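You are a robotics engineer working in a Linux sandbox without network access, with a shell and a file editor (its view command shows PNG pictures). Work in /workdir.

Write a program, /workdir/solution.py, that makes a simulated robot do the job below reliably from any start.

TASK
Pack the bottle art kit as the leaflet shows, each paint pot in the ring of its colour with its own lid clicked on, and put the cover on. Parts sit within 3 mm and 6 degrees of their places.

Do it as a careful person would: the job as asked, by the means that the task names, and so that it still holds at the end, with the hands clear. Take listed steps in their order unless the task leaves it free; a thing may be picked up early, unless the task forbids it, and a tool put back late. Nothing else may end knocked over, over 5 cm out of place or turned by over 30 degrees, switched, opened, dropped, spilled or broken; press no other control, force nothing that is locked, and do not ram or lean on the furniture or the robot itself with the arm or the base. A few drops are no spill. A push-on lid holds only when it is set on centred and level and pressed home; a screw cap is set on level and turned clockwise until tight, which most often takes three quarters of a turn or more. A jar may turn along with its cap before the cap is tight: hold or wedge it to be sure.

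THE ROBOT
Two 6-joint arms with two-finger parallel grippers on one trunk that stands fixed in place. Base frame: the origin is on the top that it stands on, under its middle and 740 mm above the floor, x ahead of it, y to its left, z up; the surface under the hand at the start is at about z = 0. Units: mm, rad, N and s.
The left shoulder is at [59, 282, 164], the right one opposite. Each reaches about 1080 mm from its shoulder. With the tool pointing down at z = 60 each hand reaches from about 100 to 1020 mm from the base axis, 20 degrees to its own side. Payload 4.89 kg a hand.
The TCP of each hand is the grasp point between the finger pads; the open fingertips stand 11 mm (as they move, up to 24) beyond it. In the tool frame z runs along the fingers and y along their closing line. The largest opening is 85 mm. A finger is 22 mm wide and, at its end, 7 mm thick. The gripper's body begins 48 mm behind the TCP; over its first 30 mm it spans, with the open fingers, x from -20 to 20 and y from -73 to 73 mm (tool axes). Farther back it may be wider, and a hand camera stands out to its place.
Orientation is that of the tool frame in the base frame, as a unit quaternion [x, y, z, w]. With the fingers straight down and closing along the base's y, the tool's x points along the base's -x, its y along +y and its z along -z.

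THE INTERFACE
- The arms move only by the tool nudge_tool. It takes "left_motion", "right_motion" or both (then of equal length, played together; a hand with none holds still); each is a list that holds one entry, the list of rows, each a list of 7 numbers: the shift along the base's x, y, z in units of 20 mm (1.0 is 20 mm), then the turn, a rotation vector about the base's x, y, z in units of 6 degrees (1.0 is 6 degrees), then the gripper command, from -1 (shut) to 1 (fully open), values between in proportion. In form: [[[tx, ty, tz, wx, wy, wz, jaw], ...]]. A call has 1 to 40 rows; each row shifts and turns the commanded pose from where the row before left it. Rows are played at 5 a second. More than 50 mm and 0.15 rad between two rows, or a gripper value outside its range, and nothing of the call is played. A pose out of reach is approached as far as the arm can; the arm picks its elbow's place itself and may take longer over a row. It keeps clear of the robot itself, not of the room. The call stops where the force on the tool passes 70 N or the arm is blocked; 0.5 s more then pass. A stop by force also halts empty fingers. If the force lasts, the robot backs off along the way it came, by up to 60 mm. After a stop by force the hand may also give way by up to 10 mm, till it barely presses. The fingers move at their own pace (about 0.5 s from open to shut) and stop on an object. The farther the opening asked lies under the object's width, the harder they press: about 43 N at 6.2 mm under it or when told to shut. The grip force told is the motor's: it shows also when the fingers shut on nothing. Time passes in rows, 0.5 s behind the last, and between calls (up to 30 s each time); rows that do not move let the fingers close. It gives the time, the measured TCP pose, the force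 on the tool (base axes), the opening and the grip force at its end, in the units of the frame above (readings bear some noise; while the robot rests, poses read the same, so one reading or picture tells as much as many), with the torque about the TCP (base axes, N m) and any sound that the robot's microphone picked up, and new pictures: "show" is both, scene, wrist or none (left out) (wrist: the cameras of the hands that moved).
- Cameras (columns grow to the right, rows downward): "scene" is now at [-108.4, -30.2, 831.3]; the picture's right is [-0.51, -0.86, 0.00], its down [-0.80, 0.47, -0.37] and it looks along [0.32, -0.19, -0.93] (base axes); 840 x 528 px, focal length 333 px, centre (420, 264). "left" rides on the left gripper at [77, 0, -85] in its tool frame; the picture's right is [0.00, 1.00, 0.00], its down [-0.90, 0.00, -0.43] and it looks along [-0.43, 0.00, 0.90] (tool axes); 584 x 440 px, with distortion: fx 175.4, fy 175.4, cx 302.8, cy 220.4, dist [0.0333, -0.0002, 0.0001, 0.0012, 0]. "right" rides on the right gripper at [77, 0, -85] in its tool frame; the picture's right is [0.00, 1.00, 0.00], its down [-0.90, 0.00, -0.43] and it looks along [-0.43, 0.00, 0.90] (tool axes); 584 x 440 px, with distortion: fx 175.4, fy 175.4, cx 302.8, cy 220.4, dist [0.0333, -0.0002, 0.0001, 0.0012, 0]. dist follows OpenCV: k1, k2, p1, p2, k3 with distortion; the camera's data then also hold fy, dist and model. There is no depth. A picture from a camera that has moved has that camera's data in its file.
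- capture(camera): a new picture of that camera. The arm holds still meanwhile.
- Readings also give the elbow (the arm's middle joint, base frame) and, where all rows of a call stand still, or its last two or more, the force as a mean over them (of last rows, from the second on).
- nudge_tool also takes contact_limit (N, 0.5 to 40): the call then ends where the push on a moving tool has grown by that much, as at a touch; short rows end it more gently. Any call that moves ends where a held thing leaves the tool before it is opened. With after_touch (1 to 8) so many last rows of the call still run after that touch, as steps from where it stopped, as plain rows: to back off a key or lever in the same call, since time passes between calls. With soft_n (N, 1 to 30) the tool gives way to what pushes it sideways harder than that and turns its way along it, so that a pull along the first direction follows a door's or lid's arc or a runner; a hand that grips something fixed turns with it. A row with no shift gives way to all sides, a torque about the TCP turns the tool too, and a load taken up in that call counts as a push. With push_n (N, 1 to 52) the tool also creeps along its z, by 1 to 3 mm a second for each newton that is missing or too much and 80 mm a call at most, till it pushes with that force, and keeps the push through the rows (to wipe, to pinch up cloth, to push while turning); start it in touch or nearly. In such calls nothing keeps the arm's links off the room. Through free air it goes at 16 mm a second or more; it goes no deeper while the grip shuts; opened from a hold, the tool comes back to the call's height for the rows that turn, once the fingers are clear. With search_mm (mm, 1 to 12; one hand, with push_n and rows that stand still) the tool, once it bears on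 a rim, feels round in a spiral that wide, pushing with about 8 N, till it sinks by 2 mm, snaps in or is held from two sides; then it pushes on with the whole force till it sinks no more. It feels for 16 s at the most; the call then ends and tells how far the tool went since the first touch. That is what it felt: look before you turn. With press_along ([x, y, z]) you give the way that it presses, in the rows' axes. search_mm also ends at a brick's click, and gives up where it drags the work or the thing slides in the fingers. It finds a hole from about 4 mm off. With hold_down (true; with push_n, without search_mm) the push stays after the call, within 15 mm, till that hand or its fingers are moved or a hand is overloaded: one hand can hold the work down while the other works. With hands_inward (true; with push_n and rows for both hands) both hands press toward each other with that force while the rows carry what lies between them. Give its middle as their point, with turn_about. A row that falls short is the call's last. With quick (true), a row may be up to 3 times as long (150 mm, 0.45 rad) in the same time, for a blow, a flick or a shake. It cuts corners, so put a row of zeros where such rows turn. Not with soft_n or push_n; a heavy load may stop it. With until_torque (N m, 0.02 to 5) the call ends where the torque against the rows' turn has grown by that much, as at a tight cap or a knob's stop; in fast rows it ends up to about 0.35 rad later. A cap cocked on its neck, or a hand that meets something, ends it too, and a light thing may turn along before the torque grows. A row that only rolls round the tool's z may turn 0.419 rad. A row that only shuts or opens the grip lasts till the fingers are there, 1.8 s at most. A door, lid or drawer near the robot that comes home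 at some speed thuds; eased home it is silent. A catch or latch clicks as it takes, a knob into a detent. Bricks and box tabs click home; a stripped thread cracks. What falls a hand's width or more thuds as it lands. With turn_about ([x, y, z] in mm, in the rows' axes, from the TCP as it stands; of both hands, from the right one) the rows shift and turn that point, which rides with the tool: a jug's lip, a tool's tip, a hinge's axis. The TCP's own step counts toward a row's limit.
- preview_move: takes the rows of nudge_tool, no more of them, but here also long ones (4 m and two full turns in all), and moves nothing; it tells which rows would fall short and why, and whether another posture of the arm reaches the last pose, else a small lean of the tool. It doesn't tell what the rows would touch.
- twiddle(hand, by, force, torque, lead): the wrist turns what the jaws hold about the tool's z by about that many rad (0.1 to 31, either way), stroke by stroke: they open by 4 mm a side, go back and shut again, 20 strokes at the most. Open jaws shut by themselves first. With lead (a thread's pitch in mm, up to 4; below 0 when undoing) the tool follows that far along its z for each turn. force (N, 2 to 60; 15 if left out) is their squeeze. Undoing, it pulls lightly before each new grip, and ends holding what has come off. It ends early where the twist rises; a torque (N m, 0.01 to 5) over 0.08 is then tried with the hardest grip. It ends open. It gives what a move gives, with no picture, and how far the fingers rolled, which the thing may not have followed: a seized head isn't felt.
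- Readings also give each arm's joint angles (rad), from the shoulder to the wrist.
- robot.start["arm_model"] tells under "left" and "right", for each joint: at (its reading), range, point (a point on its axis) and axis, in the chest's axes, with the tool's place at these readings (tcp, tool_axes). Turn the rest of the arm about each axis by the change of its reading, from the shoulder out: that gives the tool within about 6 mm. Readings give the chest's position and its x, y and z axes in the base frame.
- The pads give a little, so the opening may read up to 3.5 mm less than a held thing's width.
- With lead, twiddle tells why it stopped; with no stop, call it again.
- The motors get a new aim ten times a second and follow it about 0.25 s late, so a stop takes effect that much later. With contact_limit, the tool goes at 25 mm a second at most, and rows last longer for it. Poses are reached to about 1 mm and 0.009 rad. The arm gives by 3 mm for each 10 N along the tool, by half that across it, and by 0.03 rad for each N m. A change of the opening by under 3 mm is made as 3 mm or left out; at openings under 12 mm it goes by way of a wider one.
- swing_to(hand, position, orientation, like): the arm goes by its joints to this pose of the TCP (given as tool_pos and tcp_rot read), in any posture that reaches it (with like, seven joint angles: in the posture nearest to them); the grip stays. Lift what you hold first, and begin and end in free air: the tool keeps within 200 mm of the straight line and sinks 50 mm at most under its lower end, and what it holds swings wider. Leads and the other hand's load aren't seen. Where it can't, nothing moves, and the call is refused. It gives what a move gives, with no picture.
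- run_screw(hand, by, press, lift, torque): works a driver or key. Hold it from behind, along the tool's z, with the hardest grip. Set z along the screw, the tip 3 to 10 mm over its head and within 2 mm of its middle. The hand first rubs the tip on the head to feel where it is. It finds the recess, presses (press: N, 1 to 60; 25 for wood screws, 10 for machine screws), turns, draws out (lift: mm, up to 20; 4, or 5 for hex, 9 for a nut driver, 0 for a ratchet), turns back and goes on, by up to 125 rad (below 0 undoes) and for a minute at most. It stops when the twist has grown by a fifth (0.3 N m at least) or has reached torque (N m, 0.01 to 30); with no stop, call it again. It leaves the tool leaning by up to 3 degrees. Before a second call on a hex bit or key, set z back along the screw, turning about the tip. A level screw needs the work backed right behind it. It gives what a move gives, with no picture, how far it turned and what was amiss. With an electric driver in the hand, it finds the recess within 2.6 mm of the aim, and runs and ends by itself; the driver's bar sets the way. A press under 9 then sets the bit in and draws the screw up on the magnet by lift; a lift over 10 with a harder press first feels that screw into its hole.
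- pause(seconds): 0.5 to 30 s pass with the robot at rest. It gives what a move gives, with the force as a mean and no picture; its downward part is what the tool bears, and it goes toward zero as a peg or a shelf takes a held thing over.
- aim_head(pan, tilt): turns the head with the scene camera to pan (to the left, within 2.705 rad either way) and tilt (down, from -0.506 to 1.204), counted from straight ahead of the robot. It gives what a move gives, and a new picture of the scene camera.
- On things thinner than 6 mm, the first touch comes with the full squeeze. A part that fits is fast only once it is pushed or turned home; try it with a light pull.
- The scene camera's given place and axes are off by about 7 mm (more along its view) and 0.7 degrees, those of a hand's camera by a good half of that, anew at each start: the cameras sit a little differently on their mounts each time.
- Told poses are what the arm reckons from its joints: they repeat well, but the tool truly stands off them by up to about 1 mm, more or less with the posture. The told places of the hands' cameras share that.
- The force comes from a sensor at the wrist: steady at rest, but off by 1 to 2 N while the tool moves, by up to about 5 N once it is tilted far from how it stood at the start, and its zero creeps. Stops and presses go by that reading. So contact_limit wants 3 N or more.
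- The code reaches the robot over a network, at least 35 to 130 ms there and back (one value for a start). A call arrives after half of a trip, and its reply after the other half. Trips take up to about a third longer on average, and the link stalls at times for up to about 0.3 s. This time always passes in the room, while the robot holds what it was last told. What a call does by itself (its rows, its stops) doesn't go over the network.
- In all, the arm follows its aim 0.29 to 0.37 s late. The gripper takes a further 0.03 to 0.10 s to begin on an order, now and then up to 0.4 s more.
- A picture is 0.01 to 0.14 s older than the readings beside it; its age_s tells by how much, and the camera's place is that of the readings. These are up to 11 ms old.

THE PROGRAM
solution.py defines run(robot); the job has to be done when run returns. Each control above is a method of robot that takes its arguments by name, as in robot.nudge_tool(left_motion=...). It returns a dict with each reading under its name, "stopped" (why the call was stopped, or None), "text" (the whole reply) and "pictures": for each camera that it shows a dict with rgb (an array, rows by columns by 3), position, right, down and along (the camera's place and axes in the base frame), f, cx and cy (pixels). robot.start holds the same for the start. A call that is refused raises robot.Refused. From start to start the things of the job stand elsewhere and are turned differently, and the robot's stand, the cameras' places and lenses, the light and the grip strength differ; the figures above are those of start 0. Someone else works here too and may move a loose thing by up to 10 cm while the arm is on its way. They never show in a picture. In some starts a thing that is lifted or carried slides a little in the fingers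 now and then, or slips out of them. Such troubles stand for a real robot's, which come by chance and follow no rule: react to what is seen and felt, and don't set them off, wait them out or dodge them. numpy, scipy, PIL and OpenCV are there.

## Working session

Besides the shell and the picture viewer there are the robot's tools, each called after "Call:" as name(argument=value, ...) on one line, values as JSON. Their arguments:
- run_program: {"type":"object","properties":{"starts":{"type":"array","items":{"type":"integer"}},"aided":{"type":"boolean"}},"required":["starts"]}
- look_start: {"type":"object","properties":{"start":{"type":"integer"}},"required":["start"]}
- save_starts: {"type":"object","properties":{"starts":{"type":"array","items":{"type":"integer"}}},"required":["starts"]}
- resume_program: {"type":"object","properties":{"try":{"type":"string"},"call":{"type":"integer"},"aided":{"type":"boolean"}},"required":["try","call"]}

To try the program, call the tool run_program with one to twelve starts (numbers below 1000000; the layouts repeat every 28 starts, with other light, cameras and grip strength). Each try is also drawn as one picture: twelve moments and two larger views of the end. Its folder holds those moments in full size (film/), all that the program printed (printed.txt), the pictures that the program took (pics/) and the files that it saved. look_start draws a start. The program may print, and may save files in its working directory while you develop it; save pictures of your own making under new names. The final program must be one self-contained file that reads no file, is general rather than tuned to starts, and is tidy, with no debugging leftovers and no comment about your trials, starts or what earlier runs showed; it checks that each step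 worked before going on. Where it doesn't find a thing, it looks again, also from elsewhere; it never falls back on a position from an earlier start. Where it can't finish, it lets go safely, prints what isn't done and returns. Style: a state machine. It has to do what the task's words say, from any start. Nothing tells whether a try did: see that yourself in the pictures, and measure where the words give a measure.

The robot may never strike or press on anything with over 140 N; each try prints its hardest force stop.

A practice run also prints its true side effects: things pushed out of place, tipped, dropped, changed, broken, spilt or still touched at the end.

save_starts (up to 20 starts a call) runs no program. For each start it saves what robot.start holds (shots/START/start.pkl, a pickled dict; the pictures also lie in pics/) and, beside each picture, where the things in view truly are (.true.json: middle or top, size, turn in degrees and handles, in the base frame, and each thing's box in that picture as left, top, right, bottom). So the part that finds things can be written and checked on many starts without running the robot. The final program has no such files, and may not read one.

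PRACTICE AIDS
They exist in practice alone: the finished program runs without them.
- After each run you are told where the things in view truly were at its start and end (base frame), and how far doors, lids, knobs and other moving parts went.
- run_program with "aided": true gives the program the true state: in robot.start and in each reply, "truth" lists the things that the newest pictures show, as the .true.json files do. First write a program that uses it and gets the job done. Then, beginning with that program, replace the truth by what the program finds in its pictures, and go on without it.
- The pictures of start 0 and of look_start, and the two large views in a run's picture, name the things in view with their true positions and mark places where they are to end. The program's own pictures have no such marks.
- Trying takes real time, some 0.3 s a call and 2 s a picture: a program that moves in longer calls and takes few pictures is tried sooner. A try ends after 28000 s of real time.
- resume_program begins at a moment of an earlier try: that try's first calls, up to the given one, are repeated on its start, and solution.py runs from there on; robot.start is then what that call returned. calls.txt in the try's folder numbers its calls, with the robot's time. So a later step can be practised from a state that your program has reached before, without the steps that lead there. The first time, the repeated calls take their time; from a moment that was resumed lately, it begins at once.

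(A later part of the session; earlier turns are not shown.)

Call:
run_program(starts=[64,65,66,67,68,69], aided=true)

```text
start 64: the program ran to its end; ended at 893 s after 547 calls; force stops 0; side effects: none; picture: runs/029_start64/film.png
truly, at the start (base frame, mm): kit case middle [262.0, 22.0, 26.0], turned -90.0 degrees; blue kit pot middle [302.0, 277.0, 24.0], turned 150.0 degrees; yellow kit pot middle [53.0, 264.0, 15.0], turned 18.0 degrees; green kit pot middle [108.0, 113.0, 15.0], turned 40.0 degrees; red kit pot middle [1.0, 179.0, 15.0], turned 77.0 degrees; white kit pot middle [190.0, 290.0, 24.0], turned -81.0 degrees; black kit pot middle [238.0, 327.0, 24.0], turned -115.0 degrees; practice bottle middle [444.0, 71.0, 19.0], turned -149.0 degrees; sponge dauber middle [381.0, -75.0, 29.0], turned -80.0 degrees; orange kit brush middle [222.0, -248.0, 24.0], turned -90.0 degrees; purple kit brush middle [272.0, -248.0, 24.0], turned -90.0 degrees; clear kit cover middle [494.0, -316.0, 45.0], turned 8.0 degrees; blue kit pot lid middle [363.0, 314.0, 14.0], turned 82.0 degrees; yellow kit pot lid middle [500.0, 349.0, 14.0], turned 167.0 degrees; green kit pot lid middle [427.0, 155.0, 14.0], turned 14.0 degrees; red kit pot lid middle [436.0, 352.0, 14.0], turned 83.0 degrees
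truly, at the end (base frame, mm): kit case middle [262.0, 23.0, 26.0], turned -90.0 degrees; blue kit pot middle [314.0, 118.0, 33.0], turned -163.0 degrees; yellow kit pot middle [313.0, 70.0, 33.0], turned -40.0 degrees; red kit pot middle [268.0, 117.0, 33.0], turned -67.0 degrees; white kit pot middle [268.0, 71.0, 33.0], turned -169.0 degrees; black kit pot middle [268.0, 23.0, 33.0], turned 79.0 degrees; practice bottle middle [444.0, 71.0, 19.0], turned -149.0 degrees; sponge dauber middle [381.0, -75.0, 29.0], turned -80.0 degrees; orange kit brush middle [222.0, -247.0, 24.0], turned -90.0 degrees; purple kit brush middle [272.0, -247.0, 24.0], turned -90.0 degrees; clear kit cover middle [494.0, -316.0, 45.0], turned 8.0 degrees; blue kit pot lid middle [314.0, 118.0, 46.0], turned 172.0 degrees; yellow kit pot lid middle [313.0, 70.0, 46.0], turned 147.0 degrees; green kit pot lid middle [314.0, 24.0, 46.0], turned -105.0 degrees; red kit pot lid middle [436.0, 352.0, 14.0], turned 83.0 degrees; white kit pot lid middle [446.0, -34.0, 14.0], turned -105.0 degrees
Setback: test drop of the yellow lid.
Setback: test drop of the red pot.
Setback: the black lid has shifted between the fingers.
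Setback: the hand has no room to press the white lid.
Setback: the hand has no room to press the white lid.
Setback: the hand has no room to press the white lid.
Setback: the hand has no room to press the white lid.
Setback: the hand has no room to press the white lid.
Setback: the hand has no room to press the white lid.
Setback: the hand has no room to press the white lid.
Setback: the hand has no room to press the white lid.
Setback: the hand has no room to press the white lid.
Setback: the hand has no room to press the white lid.
Setback: the hand has no room to press the white lid.
Setback: the hand has no room to press the white lid.
Setback: the hand has no room to press the white lid.
Setback: the hand has no room to press the white lid.
Setback: the hand has no room to press the white lid.
Setback: the hand has no room to press the white lid.
Setback: the hand has no room to press the white lid.
Setback: the hand has no room to press the white lid.
Setback: the hand has no room to press the white lid.
Setback: the hand has no room to press the white lid.
Setback: the hand has no room to press the white lid.
Setback: the hand has no room to press the white lid.
Setback: the hand has no room to press the white lid.
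Setback: the hand has no room to press the white lid.
Setback: the hand has no room to press the white lid.
Setback: the hand has no room to press the white lid.
Setback: the white lid has shifted between the fingers.
Cannot go on: the white lid does not go into its place.
Not done: white lid, red lid, sponge dauber, white bottle, purple brush, orange brush, clear cover.

start 65: the program ran to its end; ended at 767 s after 424 calls; force stops 0; side effects: none; picture: runs/029_start65/film.png
truly, at the start (base frame, mm): kit case middle [262.0, -78.0, 26.0], turned -90.0 degrees; blue kit pot middle [265.0, 300.0, 24.0], turned -75.0 degrees; yellow kit pot middle [168.0, 177.0, 24.0], turned 33.0 degrees; green kit pot middle [306.0, 208.0, 24.0], turned -60.0 degrees; red kit pot middle [203.0, 127.0, 24.0], turned 81.0 degrees; white kit pot middle [215.0, 325.0, 24.0], turned -160.0 degrees; black kit pot middle [323.0, 302.0, 24.0], turned 124.0 degrees; practice bottle middle [441.0, -47.0, 19.0], turned 60.0 degrees; sponge dauber middle [452.0, -161.0, 29.0], turned -39.0 degrees; orange kit brush middle [222.0, -348.0, 24.0], turned -90.0 degrees; purple kit brush middle [272.0, -348.0, 24.0], turned -90.0 degrees; clear kit cover middle [480.0, -473.0, 42.0], turned -158.0 degrees; blue kit pot lid middle [481.0, 219.0, 14.0], turned 136.0 degrees; yellow kit pot lid middle [386.0, 221.0, 14.0], turned -170.0 degrees; green kit pot lid middle [373.0, 86.0, 14.0], turned -76.0 degrees; red kit pot lid middle [423.0, 323.0, 14.0], turned 124.0 degrees
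truly, at the end (base frame, mm): kit case middle [262.0, -77.0, 26.0], turned -90.0 degrees; yellow kit pot middle [314.0, -29.0, 33.0], turned 60.0 degrees; green kit pot middle [314.0, -76.0, 33.0], turned -23.0 degrees; white kit pot middle [267.0, -29.0, 33.0], turned 95.0 degrees; black kit pot middle [268.0, -76.0, 33.0], turned -41.0 degrees; practice bottle middle [283.0, -167.0, 33.0], turned -90.0 degrees; sponge dauber middle [291.0, -119.0, 38.0], turned 127.0 degrees; orange kit brush middle [54.0, -285.0, 5.0], turned -58.0 degrees; purple kit brush middle [202.0, -44.0, 40.0], turned 90.0 degrees; clear kit cover middle [480.0, -473.0, 42.0], turned -158.0 degrees; blue kit pot lid middle [314.0, 18.0, 46.0], turned 152.0 degrees; yellow kit pot lid middle [314.0, -29.0, 46.0], turned -80.0 degrees; green kit pot lid middle [314.0, -76.0, 46.0], turned 164.0 degrees; red kit pot lid middle [267.0, 18.0, 46.0], turned 128.0 degrees; white kit pot lid middle [267.0, -29.0, 46.0], turned -169.0 degrees; black kit pot lid middle [268.0, -76.0, 46.0], turned -13.0 degrees
Setback: test drop of the blue lid.
Setback: test drop of the white lid.
Setback: test drop of the red lid.
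Setback: test drop of the purple brush.
Setback: test drop of the orange brush.
Cannot go on: the hand has no room to take the orange brush to its place.
Not done: orange brush, clear cover.

start 66: the program ran to its end; ended at 579 s after 354 calls; force stops 0; side effects: none; picture: runs/029_start66/film.png
truly, at the start (base frame, mm): kit case middle [225.0, -113.0, 26.0], turned 173.0 degrees; blue kit pot middle [251.0, 303.0, 24.0], turned -113.0 degrees; yellow kit pot middle [221.0, 152.0, 24.0], turned 105.0 degrees; green kit pot middle [307.0, 229.0, 24.0], turned 8.0 degrees; red kit pot middle [170.0, 98.0, 24.0], turned -130.0 degrees; white kit pot middle [76.0, 65.0, 15.0], turned -33.0 degrees; black kit pot middle [341.0, 38.0, 24.0], turned -167.0 degrees; practice bottle middle [432.0, -43.0, 19.0], turned -138.0 degrees; sponge dauber middle [419.0, -184.0, 29.0], turned 26.0 degrees; orange kit brush middle [222.0, -348.0, 24.0], turned -90.0 degrees; purple kit brush middle [272.0, -348.0, 24.0], turned -90.0 degrees; clear kit cover middle [480.0, -451.0, 42.0], turned -155.0 degrees; blue kit pot lid middle [516.0, 175.0, 11.0], turned 104.0 degrees; yellow kit pot lid middle [394.0, 321.0, 14.0], turned -41.0 degrees; green kit pot lid middle [457.0, 330.0, 14.0], turned -39.0 degrees; red kit pot lid middle [397.0, 60.0, 14.0], turned 98.0 degrees
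truly, at the end (base frame, mm): kit case middle [225.0, -113.0, 26.0], turned 173.0 degrees; blue kit pot middle [314.0, -175.0, 33.0], turned -91.0 degrees; yellow kit pot middle [267.0, -169.0, 33.0], turned 159.0 degrees; green kit pot middle [220.0, -163.0, 33.0], turned -131.0 degrees; red kit pot middle [170.0, 98.0, 24.0], turned -130.0 degrees; white kit pot middle [76.0, 65.0, 15.0], turned -33.0 degrees; black kit pot middle [341.0, 38.0, 24.0], turned -167.0 degrees; practice bottle middle [432.0, -43.0, 19.0], turned -138.0 degrees; sponge dauber middle [419.0, -184.0, 29.0], turned 26.0 degrees; orange kit brush middle [222.0, -347.0, 24.0], turned -90.0 degrees; purple kit brush middle [272.0, -347.0, 24.0], turned -90.0 degrees; clear kit cover middle [480.0, -451.0, 42.0], turned -155.0 degrees; blue kit pot lid middle [301.0, 395.0, 5.0], turned -36.0 degrees; yellow kit pot lid middle [267.0, -169.0, 46.0], turned 9.0 degrees; green kit pot lid middle [220.0, -163.0, 46.0], turned 178.0 degrees; red kit pot lid middle [397.0, 60.0, 14.0], turned 99.0 degrees
Setback: the load has moved in the fingers.
Setback: test drop of the green lid.
Setback: the yellow lid has shifted between the fingers.
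Setback: test drop of the blue lid.
Cannot go on: the hand has no room to take the blue lid to its place.
Not done: blue lid, black pot, white pot, red pot, black lid, white lid, red lid, sponge dauber, white bottle, purple brush, orange brush, clear cover.

start 67: the program ran to its end; ended at 463 s after 245 calls; force stops 0; side effects: sk blue on the floor; picture: runs/029_start67/film.png
truly, at the start (base frame, mm): kit case middle [154.0, -140.0, 25.0], turned -177.0 degrees; blue kit pot middle [225.0, 9.0, 24.0], turned 42.0 degrees; yellow kit pot middle [115.0, 103.0, 15.0], turned 138.0 degrees; green kit pot middle [287.0, 62.0, 24.0], turned -112.0 degrees; red kit pot middle [148.0, 70.0, 14.0], turned 90.0 degrees; white kit pot middle [185.0, 213.0, 24.0], turned -137.0 degrees; black kit pot middle [288.0, 2.0, 24.0], turned 113.0 degrees; practice bottle middle [407.0, 6.0, 19.0], turned 12.0 degrees; sponge dauber middle [329.0, -140.0, 29.0], turned 149.0 degrees; orange kit brush middle [222.0, -348.0, 24.0], turned -90.0 degrees; purple kit brush middle [272.0, -348.0, 24.0], turned -90.0 degrees; clear kit cover middle [417.0, -358.0, 45.0], turned -90.0 degrees; blue kit pot lid middle [357.0, 205.0, 14.0], turned 176.0 degrees; yellow kit pot lid middle [502.0, 193.0, 14.0], turned 36.0 degrees; green kit pot lid middle [476.0, 266.0, 14.0], turned 60.0 degrees; red kit pot lid middle [451.0, 95.0, 14.0], turned 14.0 degrees
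truly, at the end (base frame, mm): kit case middle [154.0, -140.0, 25.0], turned -177.0 degrees; blue kit pot middle [-725.0, 343.0, -725.0], turned 58.0 degrees; yellow kit pot middle [204.0, -190.0, 36.0], turned -159.0 degrees; green kit pot middle [156.0, -191.0, 32.0], turned 143.0 degrees; red kit pot middle [148.0, 70.0, 14.0], turned 90.0 degrees; white kit pot middle [185.0, 213.0, 24.0], turned -137.0 degrees; black kit pot middle [288.0, 2.0, 24.0], turned 113.0 degrees; practice bottle middle [407.0, 6.0, 19.0], turned 12.0 degrees; sponge dauber middle [329.0, -140.0, 29.0], turned 149.0 degrees; orange kit brush middle [222.0, -348.0, 24.0], turned -90.0 degrees; purple kit brush middle [272.0, -348.0, 24.0], turned -90.0 degrees; clear kit cover middle [417.0, -358.0, 45.0], turned -90.0 degrees; blue kit pot lid middle [357.0, 205.0, 14.0], turned 176.0 degrees; yellow kit pot lid middle [502.0, 193.0, 14.0], turned 36.0 degrees; green kit pot lid middle [476.0, 266.0, 14.0], turned 60.0 degrees; red kit pot lid middle [451.0, 95.0, 14.0], turned 14.0 degrees
Setback: the fingers did not close on the green pot.
Setback: test drop of the blue pot.
Cannot go on: not found: blue pot.
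Not done: blue pot, green lid, yellow lid, blue lid, black pot, white pot, red pot, black lid, white lid, red lid, sponge dauber, white bottle, purple brush, orange brush, clear cover.

start 68: the program ran to its end; ended at 611 s after 320 calls; force stops 0; side effects: none; picture: runs/029_start68/film.png
truly, at the start (base frame, mm): kit case middle [262.0, -178.0, 26.0], turned -90.0 degrees; blue kit pot middle [228.0, 48.0, 24.0], turned -160.0 degrees; yellow kit pot middle [202.0, 0.0, 24.0], turned -96.0 degrees; green kit pot middle [225.0, 154.0, 24.0], turned -168.0 degrees; red kit pot middle [130.0, -6.0, 15.0], turned 116.0 degrees; white kit pot middle [89.0, 123.0, 15.0], turned 102.0 degrees; black kit pot middle [327.0, 205.0, 24.0], turned -114.0 degrees; practice bottle middle [407.0, -117.0, 19.0], turned -164.0 degrees; sponge dauber middle [409.0, -198.0, 29.0], turned -130.0 degrees; purple kit brush middle [272.0, -448.0, 24.0], turned -90.0 degrees; clear kit cover middle [417.0, -458.0, 45.0], turned -90.0 degrees; blue kit pot lid middle [516.0, 117.0, 11.0], turned -130.0 degrees; yellow kit pot lid middle [475.0, 49.0, 14.0], turned 160.0 degrees; green kit pot lid middle [357.0, 12.0, 14.0], turned -90.0 degrees; red kit pot lid middle [409.0, 31.0, 14.0], turned 127.0 degrees; white kit pot lid middle [439.0, 138.0, 14.0], turned 53.0 degrees
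truly, at the end (base frame, mm): kit case middle [262.0, -178.0, 26.0], turned -90.0 degrees; blue kit pot middle [313.0, -82.0, 33.0], turned -131.0 degrees; red kit pot middle [268.0, -83.0, 33.0], turned 56.0 degrees; white kit pot middle [267.0, -130.0, 33.0], turned 103.0 degrees; black kit pot middle [268.0, -177.0, 33.0], turned 40.0 degrees; practice bottle middle [407.0, -117.0, 19.0], turned -164.0 degrees; sponge dauber middle [409.0, -198.0, 29.0], turned -130.0 degrees; orange kit brush middle [222.0, -447.0, 24.0], turned -90.0 degrees; purple kit brush middle [272.0, -447.0, 24.0], turned -90.0 degrees; clear kit cover middle [417.0, -458.0, 45.0], turned -90.0 degrees; blue kit pot lid middle [313.0, -82.0, 46.0], turned 166.0 degrees; yellow kit pot lid middle [314.0, -130.0, 46.0], turned -111.0 degrees; green kit pot lid middle [314.0, -176.0, 46.0], turned 150.0 degrees; red kit pot lid middle [409.0, 31.0, 14.0], turned 127.0 degrees; white kit pot lid middle [439.0, 138.0, 14.0], turned 53.0 degrees; black kit pot lid middle [293.0, -107.0, 35.0], turned -118.0 degrees
Setback: test drop of the blue pot.
Setback: the load has moved in the fingers.
Setback: the load has moved in the fingers.
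Setback: test drop of the white pot.
Setback: the white pot has shifted between the fingers.
Setback: test drop of the black lid.
Cannot go on: the hand has no room to take the black lid to its place.
Not done: black lid, white lid, red lid, sponge dauber, white bottle, purple brush, orange brush, clear cover.

start 69: the program ran to its end; ended at 869 s after 507 calls; force stops 0; side effects: none; picture: runs/029_start69/film.png
truly, at the start (base frame, mm): kit case middle [262.0, -78.0, 26.0], turned -90.0 degrees; blue kit pot middle [305.0, 302.0, 24.0], turned 63.0 degrees; yellow kit pot middle [147.0, 129.0, 15.0], turned -140.0 degrees; green kit pot middle [337.0, 247.0, 24.0], turned -21.0 degrees; red kit pot middle [194.0, 229.0, 24.0], turned -25.0 degrees; white kit pot middle [210.0, 339.0, 24.0], turned 7.0 degrees; black kit pot middle [284.0, 254.0, 24.0], turned -8.0 degrees; practice bottle middle [441.0, -37.0, 19.0], turned 113.0 degrees; sponge dauber middle [452.0, -107.0, 29.0], turned -151.0 degrees; orange kit brush middle [222.0, -348.0, 24.0], turned -90.0 degrees; purple kit brush middle [272.0, -348.0, 24.0], turned -90.0 degrees; clear kit cover middle [417.0, -358.0, 45.0], turned -90.0 degrees; blue kit pot lid middle [415.0, 49.0, 14.0], turned -165.0 degrees; yellow kit pot lid middle [471.0, 251.0, 14.0], turned 38.0 degrees; green kit pot lid middle [474.0, 47.0, 14.0], turned 6.0 degrees; red kit pot lid middle [512.0, 195.0, 12.0], turned 112.0 degrees
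truly, at the end (base frame, mm): kit case middle [263.0, -78.0, 26.0], turned -90.0 degrees; blue kit pot middle [314.0, 18.0, 33.0], turned 114.0 degrees; green kit pot middle [314.0, -77.0, 33.0], turned -41.0 degrees; practice bottle middle [283.0, -168.0, 33.0], turned -90.0 degrees; sponge dauber middle [291.0, -119.0, 38.0], turned -7.0 degrees; orange kit brush middle [228.0, -82.0, 40.0], turned -90.0 degrees; purple kit brush middle [202.0, -82.0, 40.0], turned -91.0 degrees; clear kit cover middle [263.0, -78.0, 54.0], turned -90.0 degrees; blue kit pot lid middle [314.0, 18.0, 46.0], turned -105.0 degrees; yellow kit pot lid middle [314.0, -29.0, 46.0], turned 63.0 degrees; green kit pot lid middle [314.0, -77.0, 46.0], turned -36.0 degrees; red kit pot lid middle [268.0, 18.0, 46.0], turned 116.0 degrees; white kit pot lid middle [268.0, -29.0, 46.0], turned -56.0 degrees; black kit pot lid middle [268.0, -78.0, 46.0], turned 105.0 degrees; kit project board middle [337.0, -78.0, 14.0], turned -90.0 degrees; art kit leaflet middle [629.0, -114.0, 133.0], turned -90.0 degrees
Setback: test drop of the green pot.
Setback: test drop of the blue pot.
Setback: test drop of the green lid.
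Setback: test drop of the yellow lid.
Setback: test drop of the white lid.
Setback: the white lid does not sink onto its pot, and is taken to be upside down.
Setback: test drop of the red lid.
Setback: test drop of the sponge dauber.
The kit is packed and covered.
```

```bash
cd /workdir; sed -n '/CHOOSE black lid/,$p' runs/029_start64/log.txt | grep -v "  case\|  held\|  hold\|call" | cut -c1-170 | head -48
```

```text
CHOOSE black lid 259 456 [403.01, -32.14, 4.62]
  plan black lid cost 2.48 lean [7.67] open 49 spot None
  look 261 True 0.93 45.16 [0.73, 0.87, 1.4] [392.23, 407.23, 15.68] 
  grip 264 30.8 [0.05, 0.28, -0.68] [-0.7, -0.5, 0.5]
SETBACK 267 the black lid has shifted between the fingers
  load 269 [445.58, -33.66, 55.0]  off [186.95, 8.51, 0.18]
  check 273 True 0.95 44.71 [0.93, -0.42, -0.1, -0.0, -0.0, 0.0] [186.79, -31.98, 0.06]  T[262, 22, 26] y-90 t0
CHOOSE black lid 273 487 [186.79, -31.98, 0.06]
  plan black lid cost 0.02 lean [0.0] open 49 spot None
  look 275 True 0.94 49.43 [-0.18, -0.08, -0.0] [445.34, -33.54, 14.5] 
  grip 278 31.3 [-0.14, 0.04, -0.58] [0.2, -0.2, 1.1]
  load 281 [268.33, 23.43, 86.83]  off [1.05, 40.68, 0.25]
  load 283 [266.92, 23.06, 57.03]  off [0.35, 10.91, 0.22]
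  load 285 [267.59, 23.22, 47.03]  off [0.25, 0.79, 0.37]
  INSERT black lid 0 drop 0.0 force [0.2, 0.0, 2.1] [0.25, 0.79, 0.37]
  push 18 [-1.6, -2.5, 18.3] [0.45, 0.52, -1.84]
  proud -1.89 True
  check 293 True 0.67 50.58 [-0.4, 0.03, -1.22, 0.02, -0.01, -0.0] [0.4, -1.22, 0.02]  T[262, 23, 26] y-90 t0
CHOOSE black lid 293 522 [0.4, -1.22, 0.02]
CHOOSE white lid 293 522 [257.33, -33.09, 0.37]
  plan white lid cost 0.02 lean [0.0] open 49 spot None
  look 295 True 0.66 49.3 [0.65, 0.45, 0.11] [421.92, 276.72, 14.5] 
  grip 298 31.3 [-0.28, -0.07, -0.48] [0.1, 0.6, 0.8]
  load 301 [267.3, 71.2, 86.23]  off [1.14, 39.87, 0.16]
  load 303 [266.2, 70.01, 57.73]  off [0.65, 11.33, 0.43]
  load 305 [267.11, 70.16, 47.63]  off [0.33, 1.15, 0.4]
  INSERT white lid 0 drop 0.0 force [0.3, -0.1, 1.8] [0.33, 1.15, 0.4]
SETBACK 309 the hand has no room to press the white lid
CHOOSE white lid 309 547 [0.0, 0.0, 0.0]
SETBACK 311 the hand has no room to press the white lid
CHOOSE white lid 311 549 [0.0, 0.0, 0.0]
  plan white lid cost 0.21 lean [0.12] open 49 spot None
  look 313 True 0.58 48.93 [-0.11, 0.34, 0.05] [266.67, 70.49, 46.54] 
  grip 316 31.3 [0.33, -0.0, 0.08] [-0.6, -0.2, 1.8]
  load 319 [266.87, 70.37, 86.46]  off [0.24, 40.09, 0.21]
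  load 321 [267.13, 70.37, 57.46]  off [0.47, 11.19, 0.3]
  load 323 [266.37, 70.18, 46.56]  off [0.38, 0.12, 0.2]
  INSERT white lid 0 drop 0.0 force [0.3, -0.5, 3.9] [0.38, 0.12, 0.2]
SETBACK 327 the hand has no room to press the white lid
CHOOSE white lid 327 573 [0.0, 0.0, 0.0]
SETBACK 329 the hand has no room to press the white lid
CHOOSE white lid 329 575 [0.0, 0.0, 0.0]
  plan white lid cost 0.2 lean [0.07] open 49 spot None
  look 331 True 0.58 48.98 [-0.4, 0.51, 0.04] [266.32, 70.56, 46.47] 
  grip 334 31.3 [0.46, -0.1, 0.05] [0.6, -0.3, 1.0]
  load 337 [266.13, 70.31, 86.36]  off [0.65, 40.07, 0.24]
  load 339 [267.43, 70.32, 57.87]  off [0.71, 11.43, 0.35]
  load 341 [266.43, 70.46, 46.56]  off [0.57, 0.01, 0.24]
```

```bash
cd /workdir && ls && wc -l src/*.py && ls runs | tail -20
```

```text
a.txt
b.txt
b_drop.py
b_survey.py
body.py
build.py
cal
dev_rec.py
devlib.py
ed.py
endcheck.py
fix5.pkl
hold0.pkl
hold1.pkl
met1.py
met2.py
mont.py
mounts.pkl
ortho.py
par.sh
pics
prevdata.pkl
rec.py
runs
selffit.pkl
setb.sh
shots
show.py
solution.py
src
src_v1
start0
t10.py
t11.py
t12.py
t13.py
t14.py
t15.py
t16.py
t17.py
t18.py
t19.py
t2.py
t20.py
t21.py
t22.py
t23.py
t24.py
t25.py
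t26.py
t27.py
t28.py
t29.py
t3.py
t30.py
t31.py
t32.py
t33.py
t34.py
t35.py
t36.py
t37.py
t38.py
t4.py
t5.py
t6.py
t7.py
t8.py
t9.py
t_fitself.py
t_fitself2.py
t_fitself3.py
t_hold.py
t_kin.py
t_plan.py
t_prev.py
t_short.py
t_slide.py
tab.py
top0.pkl
top1.pkl
truth.py
vis0.py
xlib.py
   305 src/p1_geom.py
   192 src/p2_kit.py
   299 src/p3_plan.py
   105 src/p4_arm.py
   316 src/p5_fit.py
   472 src/p6_find.py
   490 src/p7_job.py
  2179 total
026_start100
026_start101
027_start33
027_start41
027_start43
027_start44
027_start53
027_start57
028_start58
028_start59
028_start60
028_start61
028_start62
028_start63
029_start64
029_start65
029_start66
029_start67
029_start68
029_start69
```

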